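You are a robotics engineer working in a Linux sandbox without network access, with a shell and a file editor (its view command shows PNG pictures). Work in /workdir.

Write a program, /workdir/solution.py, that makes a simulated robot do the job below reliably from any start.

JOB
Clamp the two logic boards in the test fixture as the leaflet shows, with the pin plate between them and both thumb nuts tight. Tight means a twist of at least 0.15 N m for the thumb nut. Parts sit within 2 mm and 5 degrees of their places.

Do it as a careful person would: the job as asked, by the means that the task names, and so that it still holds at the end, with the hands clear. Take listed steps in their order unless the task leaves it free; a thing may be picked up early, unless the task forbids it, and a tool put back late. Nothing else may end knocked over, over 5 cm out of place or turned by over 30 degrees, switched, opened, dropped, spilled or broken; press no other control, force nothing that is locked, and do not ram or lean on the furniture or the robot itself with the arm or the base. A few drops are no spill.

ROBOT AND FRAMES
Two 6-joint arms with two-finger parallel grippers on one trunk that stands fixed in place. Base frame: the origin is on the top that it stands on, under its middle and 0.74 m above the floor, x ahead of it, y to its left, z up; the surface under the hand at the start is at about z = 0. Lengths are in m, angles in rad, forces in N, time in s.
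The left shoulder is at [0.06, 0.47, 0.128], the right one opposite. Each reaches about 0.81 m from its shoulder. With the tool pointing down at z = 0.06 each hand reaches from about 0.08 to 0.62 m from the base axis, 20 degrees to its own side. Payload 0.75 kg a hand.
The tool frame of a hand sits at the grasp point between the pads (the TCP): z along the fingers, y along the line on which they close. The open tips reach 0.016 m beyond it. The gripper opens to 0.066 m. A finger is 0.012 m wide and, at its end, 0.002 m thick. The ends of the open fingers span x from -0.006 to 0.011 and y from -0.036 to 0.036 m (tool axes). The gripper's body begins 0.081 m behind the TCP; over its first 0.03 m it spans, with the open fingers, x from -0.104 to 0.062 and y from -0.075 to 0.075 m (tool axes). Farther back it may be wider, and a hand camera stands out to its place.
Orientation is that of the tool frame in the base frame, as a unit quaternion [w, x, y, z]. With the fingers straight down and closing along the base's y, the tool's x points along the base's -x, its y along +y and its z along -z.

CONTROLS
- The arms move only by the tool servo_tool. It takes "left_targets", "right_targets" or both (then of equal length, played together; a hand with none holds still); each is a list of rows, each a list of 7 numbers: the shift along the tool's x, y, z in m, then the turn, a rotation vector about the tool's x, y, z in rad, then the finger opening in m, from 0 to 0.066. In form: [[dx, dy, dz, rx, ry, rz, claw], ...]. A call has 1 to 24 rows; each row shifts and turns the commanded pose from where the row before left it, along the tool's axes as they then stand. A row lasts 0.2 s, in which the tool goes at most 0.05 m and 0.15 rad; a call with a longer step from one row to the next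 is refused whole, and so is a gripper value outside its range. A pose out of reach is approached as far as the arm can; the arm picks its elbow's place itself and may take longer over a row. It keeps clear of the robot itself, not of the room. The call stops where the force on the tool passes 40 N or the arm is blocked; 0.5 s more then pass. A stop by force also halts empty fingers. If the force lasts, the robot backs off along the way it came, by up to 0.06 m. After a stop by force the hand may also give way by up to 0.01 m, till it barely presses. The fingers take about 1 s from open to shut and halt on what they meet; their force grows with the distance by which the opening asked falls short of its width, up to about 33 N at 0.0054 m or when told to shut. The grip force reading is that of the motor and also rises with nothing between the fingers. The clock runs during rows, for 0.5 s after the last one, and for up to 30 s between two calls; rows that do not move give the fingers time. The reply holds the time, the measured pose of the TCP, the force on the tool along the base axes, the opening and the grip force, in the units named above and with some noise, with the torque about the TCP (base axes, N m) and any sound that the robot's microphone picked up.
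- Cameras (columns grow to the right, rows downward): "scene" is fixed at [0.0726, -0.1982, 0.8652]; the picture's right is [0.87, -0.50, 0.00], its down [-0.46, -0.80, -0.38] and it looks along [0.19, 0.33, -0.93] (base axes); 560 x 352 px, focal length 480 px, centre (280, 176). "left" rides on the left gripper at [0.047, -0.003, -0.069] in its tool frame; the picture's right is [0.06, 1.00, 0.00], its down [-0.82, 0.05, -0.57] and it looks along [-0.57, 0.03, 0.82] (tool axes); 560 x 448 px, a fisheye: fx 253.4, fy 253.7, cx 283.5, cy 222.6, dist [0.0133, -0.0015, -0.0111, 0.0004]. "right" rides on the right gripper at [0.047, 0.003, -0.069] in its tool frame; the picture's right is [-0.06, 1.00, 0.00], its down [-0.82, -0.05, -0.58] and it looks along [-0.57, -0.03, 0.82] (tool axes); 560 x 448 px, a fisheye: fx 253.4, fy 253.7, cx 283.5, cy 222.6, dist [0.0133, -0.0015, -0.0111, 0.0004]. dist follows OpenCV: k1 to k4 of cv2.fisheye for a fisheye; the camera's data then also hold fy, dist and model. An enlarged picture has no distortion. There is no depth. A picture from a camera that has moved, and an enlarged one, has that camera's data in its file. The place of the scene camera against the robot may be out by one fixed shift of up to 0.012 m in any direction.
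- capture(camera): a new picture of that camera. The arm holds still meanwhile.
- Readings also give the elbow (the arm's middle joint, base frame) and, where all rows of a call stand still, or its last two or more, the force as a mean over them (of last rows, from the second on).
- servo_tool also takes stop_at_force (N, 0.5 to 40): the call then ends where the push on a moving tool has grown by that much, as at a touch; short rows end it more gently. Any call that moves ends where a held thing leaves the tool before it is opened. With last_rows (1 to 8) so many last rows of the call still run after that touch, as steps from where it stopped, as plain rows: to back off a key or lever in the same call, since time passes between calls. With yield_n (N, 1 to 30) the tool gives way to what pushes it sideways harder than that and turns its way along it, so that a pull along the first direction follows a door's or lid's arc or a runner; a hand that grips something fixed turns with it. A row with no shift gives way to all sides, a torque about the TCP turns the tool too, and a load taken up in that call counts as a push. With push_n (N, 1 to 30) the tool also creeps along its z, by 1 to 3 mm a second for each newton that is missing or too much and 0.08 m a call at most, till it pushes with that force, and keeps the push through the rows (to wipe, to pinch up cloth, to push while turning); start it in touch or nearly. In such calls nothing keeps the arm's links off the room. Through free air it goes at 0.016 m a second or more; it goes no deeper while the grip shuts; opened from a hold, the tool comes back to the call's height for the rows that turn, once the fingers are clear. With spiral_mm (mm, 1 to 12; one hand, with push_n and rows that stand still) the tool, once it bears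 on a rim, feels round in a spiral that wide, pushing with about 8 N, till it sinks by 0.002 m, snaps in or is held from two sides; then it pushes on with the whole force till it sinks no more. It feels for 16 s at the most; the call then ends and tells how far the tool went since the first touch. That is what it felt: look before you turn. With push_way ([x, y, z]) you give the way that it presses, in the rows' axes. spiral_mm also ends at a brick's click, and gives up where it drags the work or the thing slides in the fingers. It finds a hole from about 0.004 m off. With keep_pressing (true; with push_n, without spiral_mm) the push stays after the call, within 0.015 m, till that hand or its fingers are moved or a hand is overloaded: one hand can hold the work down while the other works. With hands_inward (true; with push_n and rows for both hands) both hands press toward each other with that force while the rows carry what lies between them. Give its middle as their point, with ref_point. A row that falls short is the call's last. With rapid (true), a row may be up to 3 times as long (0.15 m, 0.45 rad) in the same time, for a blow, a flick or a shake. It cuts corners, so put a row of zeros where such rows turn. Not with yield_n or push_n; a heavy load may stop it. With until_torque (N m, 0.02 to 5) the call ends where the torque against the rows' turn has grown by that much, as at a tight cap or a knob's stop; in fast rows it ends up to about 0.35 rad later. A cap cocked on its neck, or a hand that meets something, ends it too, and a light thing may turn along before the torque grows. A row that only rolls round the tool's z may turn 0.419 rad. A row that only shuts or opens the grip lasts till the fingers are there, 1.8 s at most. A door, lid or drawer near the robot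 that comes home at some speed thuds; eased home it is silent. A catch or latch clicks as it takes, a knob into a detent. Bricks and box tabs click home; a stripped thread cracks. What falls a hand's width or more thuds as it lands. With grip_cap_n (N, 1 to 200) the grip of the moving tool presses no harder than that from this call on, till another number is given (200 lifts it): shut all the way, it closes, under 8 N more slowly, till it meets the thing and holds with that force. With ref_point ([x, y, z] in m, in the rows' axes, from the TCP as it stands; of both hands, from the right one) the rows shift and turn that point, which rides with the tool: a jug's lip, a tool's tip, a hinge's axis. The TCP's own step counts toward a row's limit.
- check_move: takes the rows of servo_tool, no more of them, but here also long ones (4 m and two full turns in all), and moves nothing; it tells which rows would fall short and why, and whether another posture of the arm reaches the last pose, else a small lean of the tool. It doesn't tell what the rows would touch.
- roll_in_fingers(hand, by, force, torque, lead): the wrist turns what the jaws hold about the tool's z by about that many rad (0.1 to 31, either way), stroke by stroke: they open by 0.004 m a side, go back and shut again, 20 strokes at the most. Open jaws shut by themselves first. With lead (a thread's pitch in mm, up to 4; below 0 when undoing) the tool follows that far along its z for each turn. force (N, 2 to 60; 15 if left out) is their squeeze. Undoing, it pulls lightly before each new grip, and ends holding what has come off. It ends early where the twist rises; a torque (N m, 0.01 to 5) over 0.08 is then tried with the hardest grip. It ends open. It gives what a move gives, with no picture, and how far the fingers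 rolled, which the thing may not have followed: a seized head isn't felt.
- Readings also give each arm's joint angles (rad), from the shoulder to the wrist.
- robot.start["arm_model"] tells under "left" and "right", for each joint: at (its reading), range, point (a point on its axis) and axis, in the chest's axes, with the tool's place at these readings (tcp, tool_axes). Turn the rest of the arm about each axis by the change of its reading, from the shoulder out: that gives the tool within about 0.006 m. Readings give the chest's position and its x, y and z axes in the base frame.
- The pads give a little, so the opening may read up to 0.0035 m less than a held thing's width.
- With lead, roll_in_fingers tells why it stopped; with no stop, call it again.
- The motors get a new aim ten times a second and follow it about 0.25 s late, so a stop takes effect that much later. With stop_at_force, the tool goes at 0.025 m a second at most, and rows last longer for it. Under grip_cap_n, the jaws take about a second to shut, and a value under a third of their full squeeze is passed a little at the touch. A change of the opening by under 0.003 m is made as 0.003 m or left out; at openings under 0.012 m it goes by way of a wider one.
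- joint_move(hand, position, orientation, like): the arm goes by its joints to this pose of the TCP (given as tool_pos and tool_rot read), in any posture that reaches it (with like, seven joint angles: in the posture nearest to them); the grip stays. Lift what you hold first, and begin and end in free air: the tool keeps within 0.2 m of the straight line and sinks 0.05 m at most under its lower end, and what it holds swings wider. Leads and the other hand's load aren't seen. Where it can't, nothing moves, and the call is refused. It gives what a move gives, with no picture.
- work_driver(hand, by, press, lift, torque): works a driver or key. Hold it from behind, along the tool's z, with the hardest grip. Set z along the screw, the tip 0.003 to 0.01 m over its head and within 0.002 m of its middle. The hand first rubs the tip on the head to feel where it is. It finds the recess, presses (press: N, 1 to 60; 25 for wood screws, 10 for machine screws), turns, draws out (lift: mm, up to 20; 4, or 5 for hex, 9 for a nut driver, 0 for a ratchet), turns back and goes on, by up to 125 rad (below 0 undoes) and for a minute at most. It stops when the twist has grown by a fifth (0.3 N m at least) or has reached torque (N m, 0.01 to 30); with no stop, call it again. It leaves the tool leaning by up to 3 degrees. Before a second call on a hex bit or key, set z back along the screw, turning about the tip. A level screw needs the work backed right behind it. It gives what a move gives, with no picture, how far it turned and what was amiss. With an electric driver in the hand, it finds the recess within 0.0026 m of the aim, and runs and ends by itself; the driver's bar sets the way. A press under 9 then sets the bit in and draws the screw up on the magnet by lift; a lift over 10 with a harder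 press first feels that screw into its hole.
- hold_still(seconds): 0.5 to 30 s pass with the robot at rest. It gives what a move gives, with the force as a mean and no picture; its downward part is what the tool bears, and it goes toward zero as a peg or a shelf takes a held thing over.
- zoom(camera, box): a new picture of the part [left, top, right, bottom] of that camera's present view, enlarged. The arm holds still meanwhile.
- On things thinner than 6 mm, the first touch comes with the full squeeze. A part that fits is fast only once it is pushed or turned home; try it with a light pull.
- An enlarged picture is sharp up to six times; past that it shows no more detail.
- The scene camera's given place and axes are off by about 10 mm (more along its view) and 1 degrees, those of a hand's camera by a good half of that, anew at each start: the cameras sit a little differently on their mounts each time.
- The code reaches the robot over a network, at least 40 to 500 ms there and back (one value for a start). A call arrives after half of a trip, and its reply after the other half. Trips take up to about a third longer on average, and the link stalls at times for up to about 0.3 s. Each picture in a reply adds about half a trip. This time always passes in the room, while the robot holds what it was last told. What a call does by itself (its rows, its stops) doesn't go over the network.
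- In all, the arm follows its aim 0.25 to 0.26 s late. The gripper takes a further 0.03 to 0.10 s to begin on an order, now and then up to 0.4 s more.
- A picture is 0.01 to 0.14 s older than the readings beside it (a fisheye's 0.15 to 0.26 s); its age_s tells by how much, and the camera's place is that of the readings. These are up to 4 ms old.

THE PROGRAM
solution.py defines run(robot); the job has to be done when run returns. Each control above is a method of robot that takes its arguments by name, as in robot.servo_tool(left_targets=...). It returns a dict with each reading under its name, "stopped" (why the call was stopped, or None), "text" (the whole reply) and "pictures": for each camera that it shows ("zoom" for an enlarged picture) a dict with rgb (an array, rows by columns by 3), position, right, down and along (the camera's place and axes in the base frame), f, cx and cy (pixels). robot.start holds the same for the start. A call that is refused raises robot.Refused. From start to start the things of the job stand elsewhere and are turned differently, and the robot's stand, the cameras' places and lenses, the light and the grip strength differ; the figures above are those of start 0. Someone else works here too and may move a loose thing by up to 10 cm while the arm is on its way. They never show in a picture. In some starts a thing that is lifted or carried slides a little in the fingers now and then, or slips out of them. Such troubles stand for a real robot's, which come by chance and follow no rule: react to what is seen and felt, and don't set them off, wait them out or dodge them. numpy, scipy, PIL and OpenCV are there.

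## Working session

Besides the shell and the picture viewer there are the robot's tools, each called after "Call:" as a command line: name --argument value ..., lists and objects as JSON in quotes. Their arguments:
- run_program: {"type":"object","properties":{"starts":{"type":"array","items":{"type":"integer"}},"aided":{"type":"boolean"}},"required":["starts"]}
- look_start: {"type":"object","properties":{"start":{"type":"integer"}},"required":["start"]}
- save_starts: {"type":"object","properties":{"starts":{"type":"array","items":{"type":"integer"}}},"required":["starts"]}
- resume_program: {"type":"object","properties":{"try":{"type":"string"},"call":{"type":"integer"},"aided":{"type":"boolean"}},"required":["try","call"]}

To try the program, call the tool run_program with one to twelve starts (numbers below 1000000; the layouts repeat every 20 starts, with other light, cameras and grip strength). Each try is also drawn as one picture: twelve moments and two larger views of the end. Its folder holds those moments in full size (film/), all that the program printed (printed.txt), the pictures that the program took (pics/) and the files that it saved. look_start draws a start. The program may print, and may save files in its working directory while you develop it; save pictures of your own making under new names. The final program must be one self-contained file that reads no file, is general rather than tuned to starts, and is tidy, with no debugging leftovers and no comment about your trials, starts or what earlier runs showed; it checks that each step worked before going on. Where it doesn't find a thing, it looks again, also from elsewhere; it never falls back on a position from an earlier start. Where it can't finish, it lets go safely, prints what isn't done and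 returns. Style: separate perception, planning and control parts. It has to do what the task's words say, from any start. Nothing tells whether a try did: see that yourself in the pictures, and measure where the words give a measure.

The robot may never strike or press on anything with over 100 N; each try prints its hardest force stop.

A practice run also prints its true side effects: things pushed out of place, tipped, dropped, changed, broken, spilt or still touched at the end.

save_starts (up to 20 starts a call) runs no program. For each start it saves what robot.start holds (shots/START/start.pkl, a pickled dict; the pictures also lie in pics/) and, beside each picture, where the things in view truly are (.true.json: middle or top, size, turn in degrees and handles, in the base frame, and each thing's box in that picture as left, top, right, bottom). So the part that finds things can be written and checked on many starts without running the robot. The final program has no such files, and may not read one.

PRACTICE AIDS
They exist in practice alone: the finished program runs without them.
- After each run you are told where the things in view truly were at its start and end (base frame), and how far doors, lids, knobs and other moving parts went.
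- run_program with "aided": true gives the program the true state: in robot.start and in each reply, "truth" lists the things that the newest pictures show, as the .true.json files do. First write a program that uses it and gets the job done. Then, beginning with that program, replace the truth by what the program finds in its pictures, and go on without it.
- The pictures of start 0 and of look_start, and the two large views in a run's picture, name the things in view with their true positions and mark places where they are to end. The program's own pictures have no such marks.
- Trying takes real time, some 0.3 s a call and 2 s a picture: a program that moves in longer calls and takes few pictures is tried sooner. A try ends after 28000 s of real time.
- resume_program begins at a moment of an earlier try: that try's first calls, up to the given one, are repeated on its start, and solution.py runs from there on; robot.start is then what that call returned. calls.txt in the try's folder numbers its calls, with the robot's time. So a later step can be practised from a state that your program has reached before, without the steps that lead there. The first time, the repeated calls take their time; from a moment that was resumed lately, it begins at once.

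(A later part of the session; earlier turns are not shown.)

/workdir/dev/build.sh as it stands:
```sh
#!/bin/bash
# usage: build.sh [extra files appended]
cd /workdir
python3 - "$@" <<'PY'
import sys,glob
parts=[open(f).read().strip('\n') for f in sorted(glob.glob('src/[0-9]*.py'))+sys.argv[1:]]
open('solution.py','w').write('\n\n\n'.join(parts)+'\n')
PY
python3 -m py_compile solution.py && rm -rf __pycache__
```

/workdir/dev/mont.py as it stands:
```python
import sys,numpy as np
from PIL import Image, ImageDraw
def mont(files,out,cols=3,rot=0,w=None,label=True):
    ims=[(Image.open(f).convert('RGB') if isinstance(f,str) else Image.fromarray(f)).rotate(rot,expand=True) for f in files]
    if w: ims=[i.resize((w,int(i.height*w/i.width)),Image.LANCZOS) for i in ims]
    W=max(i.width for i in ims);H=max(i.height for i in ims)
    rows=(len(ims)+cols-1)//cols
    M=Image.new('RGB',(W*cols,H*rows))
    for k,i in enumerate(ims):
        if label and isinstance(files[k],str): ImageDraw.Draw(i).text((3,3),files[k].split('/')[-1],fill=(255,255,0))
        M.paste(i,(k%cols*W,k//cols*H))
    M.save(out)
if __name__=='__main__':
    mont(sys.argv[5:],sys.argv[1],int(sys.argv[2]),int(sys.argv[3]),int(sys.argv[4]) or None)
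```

```bash
cd /workdir && cat src/20_planning.py src/30_control.py
```

```text
# ======================================================================================
# Planning: kinematics, paths and grips
# ======================================================================================

class Trouble(Exception):
    """A step did not work out."""


class FixtureLost(Trouble):
    """The fixture is not where it was."""


def gap(start, end):
    """The shift and rotation vector that lead from one pose to another, in the base's axes."""
    return np.r_[end[:3, 3] - start[:3, 3], rotation_vector(end[:3, :3] @ start[:3, :3].T)]


def bearing(start, end):
    return np.arctan2(end[1] - start[1], end[0] - start[0])


class Chain:
    """An arm's kinematics, from the model in robot.start."""

    def __init__(self, start, side):
        model = start['arm_model'][side]
        self.used = [i for i, axis in enumerate(model['axis']) if any(axis)]
        chest = pose(Rotation.from_matrix(np.transpose(start['chest axes'])).as_matrix(), start['chest position'])
        self.points = transform(chest, np.array(model['point'])[self.used])
        self.axes = np.array(model['axis'])[self.used] @ chest[:3, :3].T
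        self.axes /= np.linalg.norm(self.axes, axis=1)[:, None]
        self.home = np.array(model['at'])[self.used]
        self.limits = np.array(model['range'])[self.used]
        self.tool = chest @ pose(Rotation.from_matrix(np.transpose(model['tool_axes'])).as_matrix(), model['tcp'])
        self.shoulder = self.points[1]

    def forward(self, joints):
        """The tool's pose and its Jacobian (base axes)."""
        frame, points, axes = np.eye(4), [], []
        turns = Rotation.from_rotvec(self.axes * (joints - self.home)[:, None]).as_matrix()
        for turn, point, axis in zip(turns, self.points, self.axes):
            points.append(transform(frame, point))
            axes.append(frame[:3, :3] @ axis)
            frame = frame @ pose(turn, point - turn @ point)
        frame = frame @ self.tool
        return frame, np.hstack([np.cross(axes, frame[:3, 3] - np.array(points)), axes]).T

    def follow(self, target, joints):
        """The joint angles near the given ones that reach a pose, or None."""
        for _ in range(30):
            frame, jacobian = self.forward(joints)
            error = gap(frame, target)
            if np.abs(error).max() < 1e-5:
                return joints
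            step = np.linalg.solve(jacobian.T @ jacobian + 1e-6 * np.eye(6), jacobian.T @ error)
            joints = joints + step * min(1, 0.4 / np.abs(step).max())
        return None

    def solve(self, target, margin=0.03):
        """The elbow-up joint angles that reach a pose and keep this far from their limits, or None."""
        seed = self.home.copy()
        swing = bearing(self.shoulder, target[:3, 3]) - bearing(self.shoulder, self.tool[:3, 3])
        seed[0] += wrap(swing) * self.axes[0, 2]
        seed[5] += wrap(yaw_of(target) - yaw_of(self.tool) - swing) * self.axes[5, 2]
        joints = self.follow(target, seed)
        if joints is None:
            return None
        joints[5] = wrap(joints[5])
        inside = (joints > self.limits[:, 0] + margin) & (joints < self.limits[:, 1] - margin)
        return joints if inside.all() else None

    def path(self, joints, target, stride):
        """Joint angles, row by row, that take the tool along a straight line and ease in and out."""
        end = self.solve(target)
        if end is None:
            raise Trouble('a pose is out of reach')
        start = self.forward(joints)[0]
        shift = target[:3, 3] - start[:3, 3]
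        turn = max(np.abs(end - joints).max(), abs(end[0] - joints[0]) + abs(end[5] - joints[5]))
        count = int(max(np.linalg.norm(shift) / stride, turn / 0.085)) + 1
        steps = []
        for time in np.arange(1, count + 1) / count:
            share = time * time * (3 - 2 * time)
            between = joints + share * (end - joints)
            steps.append(self.follow(pose(self.forward(between)[0][:3, :3], start[:3, 3] + share * shift), between))
            if steps[-1] is None:
                raise Trouble('a path leaves the reach of the arm')
        return steps

    def yaw_for_roll(self, place, roll):
        """The yaw that the tool has, pointing down at a place, with the wrist rolled this far."""
        return bearing(self.shoulder, place) + np.pi - roll


POINTING_DOWN = pose(np.diag([1.0, -1.0, -1.0]))
TRAVEL_HEIGHT = 95 * MM     # of the TCP over the fixture's foot
STROKE = 2.6                # the wrist turns a nut from -STROKE to STROKE
FIXTURE_SIZE = (132 * MM, 80 * MM)
GRIPPER_BODY = [(x, y, -81 * MM) for x in (-104 * MM, 62 * MM) for y in (-75 * MM, 75 * MM)]


def grip_pose(part, yaw, pitch=0.0):
    """The tool's pose in the frame of a part that it holds. A round part lies on the wrist's axis."""
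    tip = (TIP_MIDDLE if part.turns else 0, 0, TIP_REACH)
    return (flat(z=part.grip_height, yaw=yaw) @ POINTING_DOWN
            @ pose(rotation([0, pitch, 0])) @ pose(place=np.negative(tip)))


def clear_opening(part):
    """The opening with which the fingers pass on both sides of a part."""
    return part.size[1] + 12 * MM


def strain(hand, tools):
    """How awkward these tool poses are for an arm; infinite if one is out of reach."""
    total = 0.0
    for tool in tools:
        joints = hand.chain.solve(hand.as_read(tool), margin=0.12)
        if joints is None:
            return np.inf
        total += 0.1 / joints[2] + 0.02 * joints[5] ** 2
    return total / len(tools)


def crowding(tool, opening, fixture, things):
    """How near the fingers come to other things, and how far the gripper leaves the work area."""
    fingers = transform(tool, [(x, side * (opening / 2 + out), TIP_REACH) for side in (-1, 1)
                               for x, out in ((-7 * MM, 3 * MM), (12 * MM, 8 * MM))])
    room = np.inf
    for size, frame in [(FIXTURE_SIZE, fixture)] + [(thing.part.size[:2], thing.frame) for thing in things]:
        outside = np.abs(transform(inverse(frame), fingers)[:, :2]) - np.divide(size, 2)
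        room = min(room, outside.max(1).min())
    overhang = np.linalg.norm(transform(tool, GRIPPER_BODY)[:, :2] - fixture[:2, 3], axis=1).max() - 0.18
    return np.clip(1 - room / (10 * MM), 0, 2) + 3 * max(overhang, 0)


@dataclass
class Plan:
    hand: object
    thing: Thing
    grip: np.ndarray        # the tool in the part's frame
    goal: np.ndarray        # the part's place in the fixture's frame, at height 0


def ways_to_place(hand, part, places):
    """The grips and goals among which a hand can choose."""
    for place in places:
        if part.turns:
            for yaw, pitch, turn in product((0, np.pi), (0, -8, 8, -16, 16), range(part.turns)):
                yield grip_pose(part, yaw, pitch * DEG), place @ flat(yaw=turn * np.pi), abs(pitch * DEG)
        else:
            at_stud = hand.chain.yaw_for_roll((hand.fixture @ place)[:3, 3], -STROKE) - yaw_of(hand.fixture)
            for yaw in np.arange(0, 360, 30) * DEG:
                yield grip_pose(part, yaw), place @ flat(yaw=at_stud - yaw), 0.0


def is_threaded(thing, goal):
    """Whether a thing is on the pins or studs of its goal already."""
    height = thing.frame[2, 3] - goal[2, 3]
    return apart(thing.frame, goal) < 12 * MM and abs(height - thing.part.seat) < 15 * MM


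def choose_plan(hands, choices, places, things):
    """The easiest way to bring one of these things to one of these places; one that is there goes first."""
    best, least = None, np.inf
    for hand, thing in product(hands, choices):
        part, others = thing.part, [other for other in things if other is not thing]
        for grip, goal, cost in ways_to_place(hand, part, places):
            if not is_threaded(thing, hand.fixture @ goal):
                cost += 10 + crowding(thing.frame @ grip, clear_opening(part), hand.fixture, others)
            if cost < least:
                tools = [thing.frame @ grip, hand.fixture @ raised(goal, part.seat) @ grip]
                tools += [raised(tool, hand.ground + TRAVEL_HEIGHT - tool[2, 3]) for tool in tools]
                cost += strain(hand, tools)
            if cost < least:
                best, least = Plan(hand, thing, grip, goal), cost
    if best is None:
        raise Trouble(f'neither hand can bring the {choices[0].part.name} to its place')
    return best


def misplacement(part, relative):
    """How far the worse end of a part lies from its goal, sideways."""
    ends = np.array([(side * 0.4 * part.size[0] * bool(part.turns), 0, 0) for side in (-1, 1)])
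    turn = wrap(yaw_of(relative), 2 * np.pi / max(part.turns, 1))
    return np.linalg.norm(transform(flat(*relative[:2, 3], 0, turn), ends) - ends, axis=1).max()


def is_seated(part, relative):
    """Whether a pose, given in the frame of the part's goal, is the part's seat."""
    return (misplacement(part, relative) < 1.8 * MM and abs(relative[2, 3] - part.seat) < 2 * MM
            and tilt_of(relative) < 3.5 * DEG)
# ======================================================================================
# Control: one arm with its gripper and its camera
# ======================================================================================

FULL_OPENING = 0.066
MAX_ROWS = 24
ROW_RESOLUTION = np.repeat([0.1 * MM, 0.01 * DEG], 3)
CONTACT = 6.5       # N; more than the joints' friction shows of itself in the upward force


class Arm:
    """Moves an arm by its readings, making up for the sag and the friction of its joints.

    A joint only follows once its aim trails or leads by some slack (the two rows below).
    The slack grows with the load, and is refined from where each free move ends.
    """
    SLACK = np.array([(-2.2, 0, -2.5, -2.5, -3, -3.5), (2.2, -3, -2, 2.5, 3, 3.5)]) * 1e-3
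    SLACK_PER_REACH = np.array([(0, -63, -33, 0, 0, 0), (0, 0, 0, 0, 0, 0)]) * 1e-3
    STICKING = np.array([0.8, 2.0, 1.5, 1.5, 1.5, 2.0]) * 1e-3

    def __init__(self, robot, side):
        self.robot, self.side = robot, side
        self.chain = Chain(robot.start, side)
        self.slack = self.SLACK.copy()
        self.opening = FULL_OPENING
        self.sinking_force = 0.0        # the upward force reading while sinking through free air
        self._read(robot.start)
        self.command, self.command_known = self.reading, False

    def _call(self, control, **arguments):
        try:
            return getattr(self.robot, control)(**arguments)
        except self.robot.Refused as refusal:
            raise Trouble(f'{control} was refused: {refusal}') from refusal

    def _read(self, reply):
        w, x, y, z = reply[self.side + '_tool_rot']
        self.reading = pose(Rotation.from_quat([x, y, z, w]).as_matrix(), reply[self.side + '_tool_pos'])
        angles = np.array(reply[self.side + '_joint angles'])[self.chain.used]
        joints = self.chain.follow(self.reading, angles)
        self.joints = angles if joints is None else joints
        self.width = reply[self.side + '_grip_width']
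        self.force = np.array(reply[self.side + '_ft_force'])
        self.twist = -self.reading[:3, 2] @ reply[self.side + '_moment']

    @property
    def wrist(self):
        """How far the last joint is rolled about the tool's z."""
        return self.joints[5] * np.sign(self.chain.axes[5] @ self.chain.tool[:3, 2])

    @property
    def pressing(self):
        """The force with which the tool bears on what is under it."""
        return self.force[2] - self.sinking_force

    @property
    def blocked(self):
        return self.force[2] > CONTACT

    def _aim(self, joints, ways=0.0):
        """The pose to command so that the joints come to these angles, each from its way (-1 to 1)."""
        reach = np.linalg.norm(self.chain.forward(joints)[0][:2, 3] - self.chain.shoulder[:2])
        trail, lead = self.slack + reach * self.SLACK_PER_REACH
        return self.chain.forward(joints + (lead + trail) / 2 + ways * np.maximum(lead - trail, 0) / 2)[0]

    def _play(self, aims):
        """Leads the commanded pose through these poses, one row each."""
        for first in range(0, len(aims), MAX_ROWS):
            rows, command = [], self.command
            for aim in aims[first:first + MAX_ROWS]:
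                step = np.round(difference(command, aim) / ROW_RESOLUTION) * ROW_RESOLUTION
                command = command @ nudge(step)
                rows.append([*step.tolist(), self.opening])
            reply = self._call('servo_tool', **{self.side + '_targets': rows})
            self._read(reply)
            self.command = command
            if reply['stopped']:
                self.command, self.command_known = self.reading, False
                raise Trouble(f'the {self.side} arm {reply["stopped"]}')

    def go(self, target, stride=25 * MM, free=True):
        """One straight move to a pose; `free` if nothing is meant to be touched on the way."""
        steps = [self.joints] + self.chain.path(self.joints, target, stride)
        ways = np.clip((np.array(steps[1:]) - ([steps[0]] + steps[:-2])) / self.STICKING, -1, 1)
        sinks = target[2, 3] < self.reading[2, 3] - 5 * MM
        self._play([self._aim(joints, way) for joints, way in zip(steps, [ways[min(1, len(ways) - 1)], *ways])])
        if free and self.command_known and not self.blocked:
            miss = np.clip(steps[-1] - self.joints, -0.012, 0.012)
            self.slack += 0.3 * miss * np.array([1 - ways[-1], 1 + ways[-1]]) / 2
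            self.slack = np.clip(self.slack, self.SLACK - 0.02, self.SLACK + 0.02)
            if sinks:
                self.sinking_force = min(self.force[2], 2.5)

    def set_opening(self, opening):
        """Moves the fingers while the arm rests where it is."""
        self.opening = float(opening)
        self._play([self._aim(self.joints)] * 2)

    def roll(self, angle, pitch=0.0):
        """Turns the wrist, and follows a thread of this pitch."""
        count = int(abs(angle) / (0.14 if pitch else 0.41)) + 1
        turns = np.linspace(0, angle, count + 1)[1:]
        self._play([self.command @ flat(z=pitch * turn / (2 * np.pi), yaw=turn) for turn in turns])

    def jump(self, target):
        """Goes to a pose by the joints, after which the commanded pose is known exactly."""
        joints = self.chain.solve(target)
        if joints is None:
            raise Trouble('a pose is out of reach')
        aim, like = self._aim(joints), np.zeros(7)
        like[self.chain.used] = joints
        x, y, z, w = Rotation.from_matrix(aim[:3, :3]).as_quat().tolist()
        reply = self._call('joint_move', hand=self.side, position=aim[:3, 3].tolist(), orientation=[w, x, y, z],
                           like=like.tolist())
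        self._read(reply)
        self.command, self.command_known = (self.reading, False) if reply['stopped'] else (aim, True)


class Hand(Arm):
    """An arm with its camera, and its own map of where the fixture is.

    The tool truly leans a few degrees from its reading. The map's poses have that taken out.
    """

    def __init__(self, robot, side):
        super().__init__(robot, side)
        picture = robot.start['pictures'][side]
        self.gain = colour_gain(picture['rgb'])
        self.lens = View(picture, self.gain)
        self.mount = inverse(self.lens.given) @ self.reading      # the tool in the camera's frame
        self.lean = np.eye(3)
        self.levelled_at = self.reading
        self.fixture = None
        self.lettering = None

    @property
    def tool(self):
        return pose(self.lean @ self.reading[:3, :3], self.reading[:3, 3])

    @property
    def camera(self):
        return self.tool @ inverse(self.mount)

    @property
    def ground(self):
        return 0.0 if self.fixture is None else self.fixture[2, 3]

    @property
    def lean_doubt(self):
        """How much the lean may have changed with the arm's posture since it was measured."""
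        change = gap(self.levelled_at, self.reading)
        return (0.1 + 3 * np.linalg.norm(change[:3]) + 0.4 * np.linalg.norm(change[3:])) * DEG

    def as_read(self, tool):
        return pose(self.lean.T @ tool[:3, :3], tool[:3, 3])

    def own_side(self, x, y, z, pitch):
        """The tool's pose at a place that is given for the left hand, pitched by so many degrees."""
        return tilted(flat(x, y * np.sign(self.chain.shoulder[1]), z, np.pi) @ POINTING_DOWN, (0, pitch), 0)

    def look(self, points=None):
        """A picture, enlarged round these points of the map if there are any."""
        if points is None:
            picture = self._call('capture', camera=self.side)['pictures'][self.side]
        else:
            box = self.lens.box_round(transform(inverse(self.camera), points))
            picture = self._call('zoom', camera=self.side, box=box)['pictures']['zoom']
        view = View(picture, self.gain)
        hide_fingers(view, self.mount, self.width)
        return view

    def level_by(self, seen):
        """Takes the fixture, given in the camera's frame, as the measure of what is level."""
        up = (self.camera @ seen)[:3, 2]
        self.lean = rotation(np.cross(up, (0, 0, 1))) @ self.lean
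        self.levelled_at = self.reading
        self.fixture = levelled(self.camera @ seen)

    def move(self, tool, **options):
        self.go(self.as_read(tool), **options)

    def lift(self, height):
        """Draws the tool straight up, from where it may touch something."""
        self.move(raised(self.tool, height), stride=8 * MM, free=False)

    def rise(self):
        """Goes straight up until it is over everything on the bench."""
        missing = self.ground + TRAVEL_HEIGHT - self.tool[2, 3]
        if missing > 6 * MM:
            self.move(raised(self.tool, missing), stride=12 * MM)
        if not self.command_known:
            self.jump(self.reading)

    def travel(self, tool):
        """Goes to a pose over the top of everything on the bench."""
        self.rise()
        missing = self.ground + TRAVEL_HEIGHT - tool[2, 3]
        self.move(raised(tool, max(missing, 0)))
        if missing > 6 * MM:
            self.move(tool, stride=12 * MM)

    def settle(self, tool, sideways, upward, free=True):
        """Goes to a nearby pose and corrects until it is reached about this closely, or something is met."""
        for ease in np.r_[np.ones(5), np.linspace(1.1, 2, 7)]:
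            miss = gap(self.tool, tool)
            if max(np.hypot(*miss[:2]) / sideways, abs(miss[2]) / upward, np.abs(miss[3:]).max() / (0.6 * DEG)) < ease:
                return
            self.move(raised(tool, -miss[2]) if abs(miss[2]) < upward / 2 else tool, stride=8 * MM, free=free)
            if self.blocked:
                return
```

```bash
cd /workdir && cat src/35_bench.py src/40_job.py
```

```text
# ======================================================================================
# The bench: looking for things and keeping track of them
# ======================================================================================

BENCH = ((0.0, 0.58), (-0.44, 0.44))
# Places of the left hand, each with the angle by which it looks back toward the trunk.
VANTAGES = ((0.26, 0.10, 0.29, 0), (0.22, 0.16, 0.22, 25), (0.32, 0.22, 0.20, 15), (0.27, 0.0, 0.19, 15),
            (0.36, 0.06, 0.24, 10))
PARKING = (0.34, 0.33, 0.25, 0)
FIXTURE_CORNERS = np.array([(x * 64 * MM, y * 38 * MM, DECK) for x, y in product((-1, 1), repeat=2)])
FINGER_SPACE = np.array(list(product((-20, 20), (-48, 48), (-20, 20)))) * MM
WANTED = {GREEN: 1, PLATE: 1, BLUE: 1, BAR: 1, NUT: 2}


class Bench:
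    """What is known of the things. One hand at a time works over them; the other is parked."""

    def __init__(self, hands):
        self.hands = hands
        self.active = None
        self.loose = []         # things that lie about, in the map of the hand that saw them last
        self.placed = []        # things that are in place, in the fixture's frame

    def use(self, hand):
        if self.active not in (None, hand):
            self.active.travel(self.active.own_side(*PARKING))
        self.active = hand

    def lying(self, part):
        return [thing for thing in self.loose if thing.part is part]

    def lacking(self, part):
        return WANTED[part] - sum(thing.part is part for thing in self.loose + self.placed)

    def vantages(self, hand):
        """Takes a hand from one overview to the next."""
        self.use(hand)
        for place in VANTAGES:
            hand.opening = FULL_OPENING
            hand.travel(hand.own_side(*place))
            yield hand.look()

    def survey(self, hand):
        """Finds where the hand's camera sits, the fixture and the loose parts."""
        for view in self.vantages(hand):
            fingers = find_tool(hand.look(transform(hand.tool, FINGER_SPACE)), hand.mount, hand.width)
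            if fingers.holds():
                hand.mount = fingers.frame
                if self._find_fixture(hand, view):
                    self._note_parts(hand, view)
                    if self._study_fixture(hand):
                        return
        raise Trouble(f'the {hand.side} hand does not see the fixture')

    def search(self, part):
        """Looks round until at least one loose part of this kind is known."""
        for hand in sorted(self.hands, key=lambda hand: hand is not self.active):
            if not self.lying(part):
                for view in self.vantages(hand):
                    self._note_parts(hand, view)
                    if self.lying(part):
                        break
        if not self.lying(part):
            raise Trouble(f'the {part.name} is nowhere to be seen')

    def search_fixture(self, hand):
        """Finds the fixture anew, and passes on to the other hand how it has moved."""
        before = hand.fixture
        if not any(self._find_fixture(hand, view) for view in self.vantages(hand)):
            raise Trouble('the fixture is nowhere to be seen')
        if apart(before, hand.fixture) > 12 * MM:
            for other in self.hands:
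                if other is not hand:
                    other.fixture = other.fixture @ inverse(before) @ hand.fixture

    def _find_fixture(self, hand, view):
        """Finds the fixture in an overview, by its block or by the flat part that lies on top."""
        top = next((thing.part for thing in self.placed[::-1] if thing.part.turns), BLOCK)
        height = hand.ground + top.seat
        for patch in spot(view, inverse(hand.camera) @ flat(z=height), top, BENCH)[:6]:
            close = hand.look(transform(raised(patch, hand.ground), 1.2 * FIXTURE_CORNERS))
            guess = inverse(hand.camera) @ raised(patch, height)
            if top is BLOCK:
                fit = acquire_fixture(close, guess)
            else:
                fit = find_part(close, top, guess)
                if fit is None:
                    continue
                frame = facing(top, hand.camera @ fit.frame, hand.fixture) @ flat(z=-top.seat)
                fit = track_fixture(close, hand.lettering, inverse(hand.camera) @ frame, self.placed, 1 * DEG)
            if fit.holds(30):
                hand.level_by(fit.frame)
                return True
        return False

    def _study_fixture(self, hand):
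        """Measures the bare fixture from where the hand will work, and learns its lettering."""
        over = hand.fixture @ flat(z=TRAVEL_HEIGHT - TIP_REACH + 4 * MM)
        hand.travel(min((over @ grip for grip, _, _ in ways_to_place(hand, GREEN, [flat()])),
                        key=lambda tool: strain(hand, [tool]) + tilt_of(tool @ POINTING_DOWN)))
        view = hand.look(transform(hand.fixture, FIXTURE_CORNERS))
        guess = inverse(hand.camera) @ hand.fixture
        for patch in spot(view, guess, BLOCK, ((-0.06, 0.06), (-0.05, 0.05))):
            fit = acquire_fixture(view, guess @ patch)
            if fit.holds():
                hand.level_by(fit.frame)
                hand.lettering = Lettering(view, fit.frame)
                return True
        return False

    def _note_parts(self, hand, view):
        height = hand.ground + 6 * MM
        for part in WANTED:
            for patch in spot(view, inverse(hand.camera) @ flat(z=height), part, BENCH)[:7]:
                guess = raised(patch, height)
                if self.lacking(part) and not self._is_known(hand, part, guess):
                    frame = self.identify(hand, part, guess)
                    if frame is not None and not self._is_known(hand, part, frame):
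                        self.loose.append(Thing(part, frame))

    def _is_known(self, hand, part, frame):
        known = [thing.frame for thing in self.lying(part)]
        known += [hand.fixture @ thing.frame for thing in self.placed if thing.part is part]
        return any(apart(frame, other) < 22 * MM for other in known)

    def identify(self, hand, part, guess):
        """The pose of a part that lies at about this place, or None."""
        view = hand.look(transform(guess, hull(part, 16 * MM)))
        fit = find_part(view, part, inverse(hand.camera) @ levelled(guess))
        if fit is None:
            return None
        frame = facing(part, hand.camera @ fit.frame, guess)
        highest = (80 if apart(frame, hand.fixture) < 100 * MM else 32) * MM
        return frame if -25 * MM < frame[2, 3] - hand.ground < highest and tilt_of(frame) < 45 * DEG else None

    @staticmethod
    def follow(hand, part, frame):
        """Measures a part whose pose is nearly known."""
        fit = fit_part(hand.look(transform(frame, hull(part, 8 * MM))), part, [inverse(hand.camera) @ frame])
        if not fit.holds():
            raise Trouble(f'lost sight of the {part.name}')
        return hand.camera @ fit.frame

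    def sight(self, hand, part, frame):
        """Measures a part that is on or over the fixture, and the fixture from the same place."""
        seen = inverse(hand.camera) @ self.follow(hand, part, frame)
        view = hand.look(transform(hand.fixture, FIXTURE_CORNERS))
        view.hide(transform(seen, hull(part, 0.5 * MM)))
        fit = track_fixture(view, hand.lettering, inverse(hand.camera) @ hand.fixture, self.placed, hand.lean_doubt)
        just_measured = np.linalg.norm(gap(hand.levelled_at, hand.reading)[:3]) < 40 * MM
        if fit.holds(25):
            hand.level_by(fit.frame)
        elif fit.in_view > 40 or not just_measured:
            raise FixtureLost('lost sight of the fixture')
        return hand.camera @ seen
# ======================================================================================
# The job
# ======================================================================================

ATTEMPTS = 7
TOUCH = 3.0             # N
PITCH = 1.0 * MM
THREAD_START = STUD_TOP - 3.3 * MM
RUN_DOWN_TWIST = 0.10   # N m; a nut that resists this much has met the bar
TIGHT_TWIST = 0.15      # N m
AIMED_TWIST = 0.23      # N m


class Job:
    def __init__(self, robot):
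        self.hands = [Hand(robot, side) for side in ('right', 'left')]
        self.bench = Bench(self.hands)
        self.carried = None     # the thing in the fingers, at the pose where it was taken
        self.held = None        # its pose in the tool's frame
        self.to_do = [GREEN, PLATE, BLUE, BAR, NUT, NUT]

    def run(self):
        try:
            for hand in self.hands:
                hand.jump(hand.own_side(*PARKING))
            for hand in self.hands:
                self.bench.survey(hand)
            while self.to_do:
                self.persist(self.to_do[0])
                self.to_do.pop(0)
        except Trouble as trouble:
            print(f'Gave up: {trouble}. Not done:', ', '.join(part.name for part in self.to_do))
        else:
            print('Done: the boards are clamped and both thumb nuts are tight.')
        self.clear_hands()

    def persist(self, part):
        """Does one step of the leaflet, starting it afresh whenever something goes wrong."""
        fixture_lost = False
        for _ in range(ATTEMPTS):
            try:
                self.let_go()
                if fixture_lost:
                    self.bench.search_fixture(self.bench.active)
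                    fixture_lost = False
                return self.mount_part(part) if part.turns else self.mount_nut()
            except Trouble as trouble:
                print(f'{part.name}: {trouble}')
                fixture_lost |= isinstance(trouble, FixtureLost)
        raise Trouble(f'the {part.name} would not go on')

    def clear_hands(self):
        for step in (self.let_go, lambda: self.bench.use(None)):
            try:
                step()
            except Trouble as trouble:
                print(f'While clearing the hands: {trouble}')

    def let_go(self):
        """Puts back what is carried, or frees the fingers, and lifts the hand clear."""
        hand, thing = self.bench.active, self.carried
        if hand is None:
            return
        if thing is not None and self.grips(hand, thing.part):
            hand.travel(raised(thing.frame, 12 * MM) @ inverse(self.held))
            hand.move(raised(thing.frame, 0.5 * MM) @ inverse(self.held), stride=4 * MM, free=False)
            self.bench.loose.append(thing)
        self.carried = None
        if hand.opening == 0 and hand.width > 2 * MM:
            hand.set_opening(min(hand.width + 10 * MM, FULL_OPENING))
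        hand.rise()

    # ----------------------------------------------------------------------------------
    # Taking and placing
    # ----------------------------------------------------------------------------------

    @staticmethod
    def grips(hand, part):
        return hand.opening == 0 and -3.5 * MM < hand.width - part.size[1] < 2 * MM

    def close_on(self, hand, part):
        hand.set_opening(0)
        if not self.grips(hand, part):
            raise Trouble('the fingers did not close on it')

    @staticmethod
    def reach(hand, tool, sideways, upward):
        hand.settle(tool, sideways, upward)
        if hand.blocked:
            raise Trouble('something is in the way')

    def approach(self, part, places):
        """Brings a hand over a loose part, and gives a plan that suits how the part lies now."""
        for _ in range(6):
            self.bench.search(part)
            plan = choose_plan(self.hands, self.bench.lying(part), places, self.bench.loose)
            hand, thing, expected = plan.hand, plan.thing, plan.thing.frame
            self.bench.use(hand)
            hand.opening = FULL_OPENING
            over = levelled(expected) @ plan.grip
            hand.travel(raised(over, max(hand.ground + TRAVEL_HEIGHT - over[2, 3], 40 * MM)))
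            thing.frame = self.bench.identify(hand, part, expected)
            if thing.frame is None:
                self.bench.loose.remove(thing)
            elif apart(thing.frame, expected) < 20 * MM and np.linalg.norm(gap(expected, thing.frame)[3:]) < 15 * DEG:
                return plan
        raise Trouble('it does not stay where it was seen')

    def take(self, plan):
        hand, thing, part = plan.hand, plan.thing, plan.thing.part
        self.bench.loose.remove(thing)
        hand.opening = clear_opening(part)
        frame = thing.frame
        self.reach(hand, frame @ flat(z=part.size[2] + 8 * MM - part.grip_height) @ plan.grip, 2 * MM, 3 * MM)
        frame = self.bench.follow(hand, part, frame)
        self.reach(hand, frame @ flat(z=max(2 * MM - part.grip_height, 0)) @ plan.grip,
                   (1.2 if part.turns else 0.7) * MM, 1.2 * MM)
        if part.grip_height < 0:
            hand.move(frame @ plan.grip, stride=3 * MM, free=False)
        self.close_on(hand, part)
        self.carried, self.held = Thing(part, frame), inverse(hand.tool) @ frame
        hand.lift(15 * MM)
        self.held = inverse(hand.tool) @ self.bench.follow(hand, part, hand.tool @ self.held)

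    def thread_on(self, plan, lowest):
        """Brings the carried part over its pins or studs and down them, to about this height."""
        hand, part = plan.hand, plan.thing.part

        def tool_at(height, aside=0.0):
            return hand.fixture @ flat(y=aside, z=height) @ plan.goal @ inverse(self.held)

        # From straight above, the bar would hide the fixture.
        hand.travel(tool_at(part.guide_top + (16 if part.turns else 30) * MM, 20 * MM * (part is BAR)))
        for _ in range(30):
            if not self.grips(hand, part):
                raise Trouble('it slipped out of the fingers')
            frame = self.bench.sight(hand, part, hand.tool @ self.held)
            self.held = inverse(hand.tool) @ frame
            relative = inverse(hand.fixture @ plan.goal) @ frame
            height, off = relative[2, 3], misplacement(part, relative)
            floor = max(lowest, part.ledge + 1.5 * MM + TIP_REACH - (tool_at(0)[2, 3] - hand.ground))
            if height < floor + 1.2 * MM and off < 1.5 * MM:
                self.carried = None
                return frame
            if hand.pressing > TOUCH and height < part.guide_top + 3 * MM:
                hand.lift(2.5 * MM)
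                hand.settle(tool_at(height + 2.5 * MM), 0.5 * MM, 1.5 * MM, free=height > part.guide_top - 1 * MM)
            elif height > part.guide_top + 8 * MM or (height > part.guide_top and off > 0.9 * MM):
                self.reach(hand, tool_at(part.guide_top + 3.5 * MM), 0.6 * MM, 1.5 * MM)
            else:
                step = height - 5 * MM if height < part.guide_top - 1 * MM else part.guide_top - 3.5 * MM
                hand.move(tool_at(max(step, floor - 0.5 * MM)), stride=3 * MM, free=False)
        raise Trouble('it does not go down its guides')

    @staticmethod
    def draw_back(hand, part):
        hand.set_opening(clear_opening(part))
        hand.lift(25 * MM)

    def mount_part(self, part):
        plan = self.approach(part, [flat()])
        hand, seat = plan.hand, raised(plan.goal, part.seat)
        self.take(plan)
        self.thread_on(plan, part.seat + 0.5 * MM)
        self.draw_back(hand, part)
        hand.set_opening(FULL_OPENING)
        frame = self.bench.sight(hand, part, hand.fixture @ seat)
        if not is_seated(part, inverse(hand.fixture @ plan.goal) @ frame):
            self.bench.loose.append(Thing(part, frame))
            raise Trouble('it is not on its seat')
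        self.bench.placed.append(Thing(part, seat))

    # ----------------------------------------------------------------------------------
    # The thumb nuts
    # ----------------------------------------------------------------------------------

    def mount_nut(self):
        """Starts a nut on a free stud, or goes on with one that is started, and screws it tight."""
        studs = [flat(x=side * STUD_X * MM) for side in (-1, 1)]
        free = [stud for stud in studs if not any(apart(stud, thing.frame) < 10 * MM for thing in self.bench.placed)]
        plan = self.approach(NUT, free)
        hand, nut = plan.hand, plan.thing
        if is_threaded(nut, hand.fixture @ plan.goal):
            nut.frame = self.bench.sight(hand, NUT, nut.frame)
            self.regrip(hand, nut)
        else:
            self.take(plan)
            nut.frame = self.thread_on(plan, THREAD_START)
            self.bench.loose.append(nut)
        self.tighten(hand, nut, self.run_down(hand, nut))
        self.bench.loose.remove(nut)
        self.bench.placed.append(Thing(NUT, raised(plan.goal, NUT.seat)))
        self.draw_back(hand, NUT)

    def regrip(self, hand, nut):
        """Opens, turns the wrist back and grips the nut again on the wrist's axis."""
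        hand.set_opening(clear_opening(NUT) + 2 * MM)
        hand.roll(-STROKE - hand.wrist)
        nut.frame = self.bench.follow(hand, NUT, levelled(nut.frame))
        self.reach(hand, flat(*nut.frame[:3, 3], yaw_of(hand.tool)) @ grip_pose(NUT, 0), 0.9 * MM, 1.3 * MM)
        self.close_on(hand, NUT)

    def run_down(self, hand, nut):
        """Turns the nut until it meets the bar. Gives the twist that it takes while it runs free."""
        def clearance():
            return nut.frame[2, 3] - hand.ground - NUT.seat

        drags = []
        for _ in range(14):
            step, resists = 0.26 if clearance() < 3 * MM else 1.3, False
            while hand.wrist < STROKE - 0.1 and not resists:
                hand.roll(min(step, STROKE - hand.wrist), PITCH)
                resists = hand.twist > RUN_DOWN_TWIST
                drags.append(min(hand.twist, 0.05))
            self.regrip(hand, nut)
            if resists and clearance() < 2 * MM:
                return np.median(drags)
        raise Trouble('it does not run down the stud')

    def tighten(self, hand, nut, drag):
        """Turns on in small steps, with a fresh grip whenever the fingers begin to slip."""
        peaks = []
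        for _ in range(5):
            start, width, peak = hand.tool, hand.width, 0.0
            for _ in range(14):
                hand.roll(0.05)
                peak = max(peak, hand.twist - drag)
                if peak > AIMED_TWIST or apart(start, hand.tool) > 1.5 * MM or hand.width < width - 1.5 * MM:
                    break
            peaks.append(peak)
            if sum(peak > AIMED_TWIST for peak in peaks) == 2:
                break
            self.regrip(hand, nut)
        if sorted(peaks)[-2] < TIGHT_TWIST + 0.02:
            raise Trouble('it does not come tight')


def run(robot):
    Job(robot).run()
```

```bash
cd /workdir && cat dev/debug.py dev/tr.sh dev/show.py dev/lib.py
```

```text
# ---- development logger (not part of the final program) ----
import pickle as _pickle, traceback as _tb, inspect as _inspect
_LOG=[];_PICS=[];_N=[0];_OUT=open('trace.txt','w')
np.set_printoptions(suppress=True,precision=1,linewidth=200)
def _say(*a): print(*a,file=_OUT,flush=True)
def _d6(a,b): return difference(a,b)/np.repeat([MM,DEG],3)
def _where(): return '/'.join(f.function for f in _inspect.stack(0)[2:7][::-1] if not f.function.startswith(('_','<','w_','persist','move','mount')))
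_REPLAY=None
_CALLS=[];_MOVES=[]
def _pack(r): return {**{k:v for k,v in r.items() if k not in('pictures','truth')},'pictures':{c:{**{k:v for k,v in p.items() if k!='rgb'},'png':cv2.imencode('.png',np.asarray(p['rgb'],np.uint8))[1]} for c,p in r.get('pictures',{}).items()}}
def _unpack(r): return {**r,'pictures':{c:{**p,'rgb':cv2.imdecode(p['png'],1)} for c,p in r['pictures'].items()}}
class _Proxy:
    def __init__(s,r):
        s.r=r;s.Refused=r.Refused;s.old=[]
        if _REPLAY:
            calls=_pickle.load(open(f'/workdir/runs/{_REPLAY[0]}/log.pkl','rb'))[2];s.start=_unpack(calls[0][2]);s.old=calls[1:_REPLAY[1]+1]
        else: s.start=r.start
        _CALLS.append(('start',{},_pack(s.start)))
    def __getattr__(s,n):
        def w_(**k):
            if s.old:
                e=s.old.pop(0);assert e[0]==n,(e[0],n,_N[0]);out=_unpack(e[2])
                if not s.old: _say('=========== live')
            else:
                try: out=getattr(s.r,n)(**k)
                except s.Refused as e: _say('REFUSED',n,e);raise
            _N[0]+=1;_CALLS.append((n,k,_pack(out)))
            extra=[l for l in out['text'].split('\n') if not l.startswith(('chest','left_','right_','clock','left joints','right joints'))]
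            if n not in('servo_tool','zoom','capture','joint_move'):
                h=k.get('hand','left');_say(f'[{_N[0]}]',n,k,'->',extra,[out.get(h+x) for x in('_tool_pos','_ft_force','_moment','_grip_width','_joint angles')],out.get('clock'))
            elif n in('servo_tool','joint_move') and extra: _say(f'[{_N[0]}]  TEXT',extra)
            return out
        return w_
_vi=View.__init__
def _view_init(s,picture,gain):
    _vi(s,picture,gain);s.k=len(_PICS);s.call=_N[0]
    ps=_CALLS[-1][2]['pictures'];_PICS.append((next((p for p in ps.values() if np.array_equal(p['position'],picture['position'])),None),gain))
View.__init__=_view_init
def _wrap(name):
    f=globals()[name]
    def w_(view,*a,**k):
        hid=cv2.imencode('.png',view.hidden)[1];out=f(view,*a,**k)
        args=[x.name if isinstance(x,Part) else [(p.part.name,p.frame) for p in x] if isinstance(x,(list,tuple)) and len(x) and isinstance(x[0],Thing) else list(x) if isinstance(x,list) else x.patches if isinstance(x,Lettering) else x for x in a]
        guess=a[1][0] if name=='fit_part' else next(x for x in a if isinstance(x,np.ndarray))
        _LOG.append((name,view.k,hid,args,k,(out.frame,out.support,out.share),_where()))
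        _say(f'  #{len(_LOG)-1} pic{view.k}@{view.call} {_where()}:{name} {args[0] if name=="fit_part" else ""} {_d6(guess,out.frame)} n={out.support} share={out.share:.2f}')
        return out
    globals()[name]=w_
for _n in ('fit_part','track_fixture','acquire_fixture','find_tool'): _wrap(_n)
_go=Arm.go
def _go2(s,target,*a,**k):
    r0=s.reading;q0=s.joints
    try:
        _go(s,target,*a,**k);_MOVES.append((s.side,_where(),q0,s.chain.solve(target),s.chain.follow(s.command,s.joints),s.joints,np.hypot(*(s.reading[:2,3]-s.chain.shoulder[:2])),s.reading,target,k.get('free',True),s.force))
    finally: _say(f'[{_N[0]}] {s.side[0]} {_where()} step {gap(r0,target)[:3]*1e3} miss {gap(target,s.reading)[:3]*1e3} F {s.force} p {s.pressing:.1f} w {s.width*1e3:.1f}')
Arm.go=_go2
_so=Arm.set_opening
def _so2(s,*a,**k):
    _so(s,*a,**k);_say(f'[{_N[0]}] {s.side[0]} opening {a} -> {s.width*1e3:.1f} g {_CALLS[-1][2][s.side+"_grasp_force"]} F {s.force}')
Arm.set_opening=_so2
_sight=Bench.sight
def _sight2(s,hand,part,*a,**k):
    f=_sight(s,hand,part,*a,**k);rel=inverse(hand.fixture)@f
    _say(f'  == {part.name} in fixture {rel[:3,3]*1e3} tilt {rel[:2,2]/DEG} yaw {yaw_of(rel)/DEG:.1f} | fixture {hand.fixture[:3,3]*1e3} {yaw_of(hand.fixture)/DEG:.1f} lean {rotation_vector(hand.lean)/DEG} | in hand {(inverse(hand.tool)@f)[:3,3]*1e3}')
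    return f
Bench.sight=_sight2
_roll=Arm.roll
def _roll2(s,angle,*a,**k):
    out=_roll(s,angle,*a,**k)
    _say(f'[{_N[0]}] {s.side[0]} {_where()} roll {angle:.2f} -> q6 {s.wrist:.2f} twist {s.twist:.3f} pos {s.reading[:3,3]*1e3} F {s.force} w {s.width*1e3:.1f}');return out
Arm.roll=_roll2
_follow=Bench.follow
def _follow2(s,hand,part,*a,**k):
    f=_follow(hand,part,*a,**k);rel=inverse(hand.fixture)@f
    if 'sight' not in _where(): _say(f'  -- {part.name} in fixture {rel[:3,3]*1e3} tilt {rel[:2,2]/DEG} | in hand {(inverse(hand.tool)@f)[:3,3]*1e3}')
    return f
Bench.follow=_follow2
_print=print
def print(*a,**k):
    if 'file' not in k: _say('PRINT',*a)
    _print(*a,**k)
_run=run
def run(robot):
    try: _run(_Proxy(robot))
    except BaseException: _say(_tb.format_exc());raise
    finally: _pickle.dump((_PICS,_LOG,_CALLS,_MOVES),open('log.pkl','wb'))
#!/bin/bash
sed -e 's/fit_part//; s/track_fixture/TF/; s/thread_on/T/; s/ logic board//; s/pressure //; s/thumb //;s/  */ /g; s/\[ /[/g' /workdir/runs/$1/trace.txt
exec(open('/workdir/dev/lib.py').read())
r=Run(sys.argv[1]);cols=int(sys.argv[2]);scale=float(sys.argv[3])
def one(a):
    if a[0]=='p':
        im=cv2.resize(np.clip(r.pic(int(a[1:])).rgb,0,255).astype(np.uint8),None,fx=scale,fy=scale,interpolation=cv2.INTER_CUBIC);cv2.putText(im,a,(3,14),0,.5,(255,255,0));return im
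    return r.img(int(a),scale)
mont([one(a) for a in sys.argv[4:]],'/workdir/pics/a.png',cols)
import sys,pickle,json,glob,os
sys.path.insert(0,'/workdir/dev')
for f in sorted(glob.glob('/workdir/src/[0-9]*.py')): exec(compile(open(f).read(),f,'exec'))
from mont import mont
np.set_printoptions(suppress=True,linewidth=170,precision=2)
def toolpose(r,h):
    q=r[h+'_tool_rot'];return pose(Rotation.from_quat([q[1],q[2],q[3],q[0]]).as_matrix(),r[h+'_tool_pos'])
def overlay(v,items,scale=1.5,hid=True):
    img=np.clip(v.rgb,0,255)
    if hid: img=np.where(v.hidden[...,None]>0,img*.8+[30,0,0],img)
    img=cv2.resize(np.clip(img,0,255).astype(np.uint8),None,fx=scale,fy=scale,interpolation=cv2.INTER_CUBIC)
    for shape,T in items:
        for e in shape(inverse(T)[:3,3]/MM):
            for p in v.project(transform(T,e[0][:,0]*MM)):
                if np.all(np.abs(p)<1e4): cv2.circle(img,tuple(int(round(((c+.5)*scale-.5)*16)) for c in p),12,(255,0,255),-1,cv2.LINE_AA,4)
    return img
def d6(a,b): return difference(a,b)/np.repeat([MM,DEG],3)
PARTS={p.name:p for p in (GREEN,PLATE,BLUE,BAR,NUT)}
class Run:
    def __init__(s,name):
        s.pics,s.log,s.calls,s.moves=pickle.load(open(f'/workdir/runs/{name}/log.pkl','rb'))
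    def pic(s,k):
        p,g=s.pics[k];return View({**p,'rgb':cv2.imdecode(p['png'],1)},g)
    def view(s,i):
        e=s.log[i];v=s.pic(e[1]);v.hidden=cv2.imdecode(e[2],0) if e[2][1]==80 else 255*np.unpackbits(e[2])[:v.hidden.size].reshape(v.hidden.shape).copy();return v
    def shape(s,i):
        e=s.log[i]
        if e[0]=='fit_part': return PARTS[e[3][0]].shape
        if e[0]=='find_tool': return lambda eye:[(finger_edges(e[3][1]),GREY,1)]
        if e[0]=='track_fixture': return fixture_shape([PARTS[n if isinstance(n,str) else n[0]] for n in e[3][2]])
        return fixture_shape(())
    def img(s,i,scale=1,hid=True):
        e=s.log[i];im=overlay(s.view(i),[(s.shape(j),f[5][0]) for j,f in enumerate(s.log) if f[1]==e[1] and j<=i],scale,hid)
        cv2.putText(im,f'#{i} {e[5][2]:.2f} {e[6][-30:]}',(3,14),0,.5,(255,255,0));return im
```

```bash
cd /workdir && dev/build.sh dev/debug.py && echo built
```

```text
built
```

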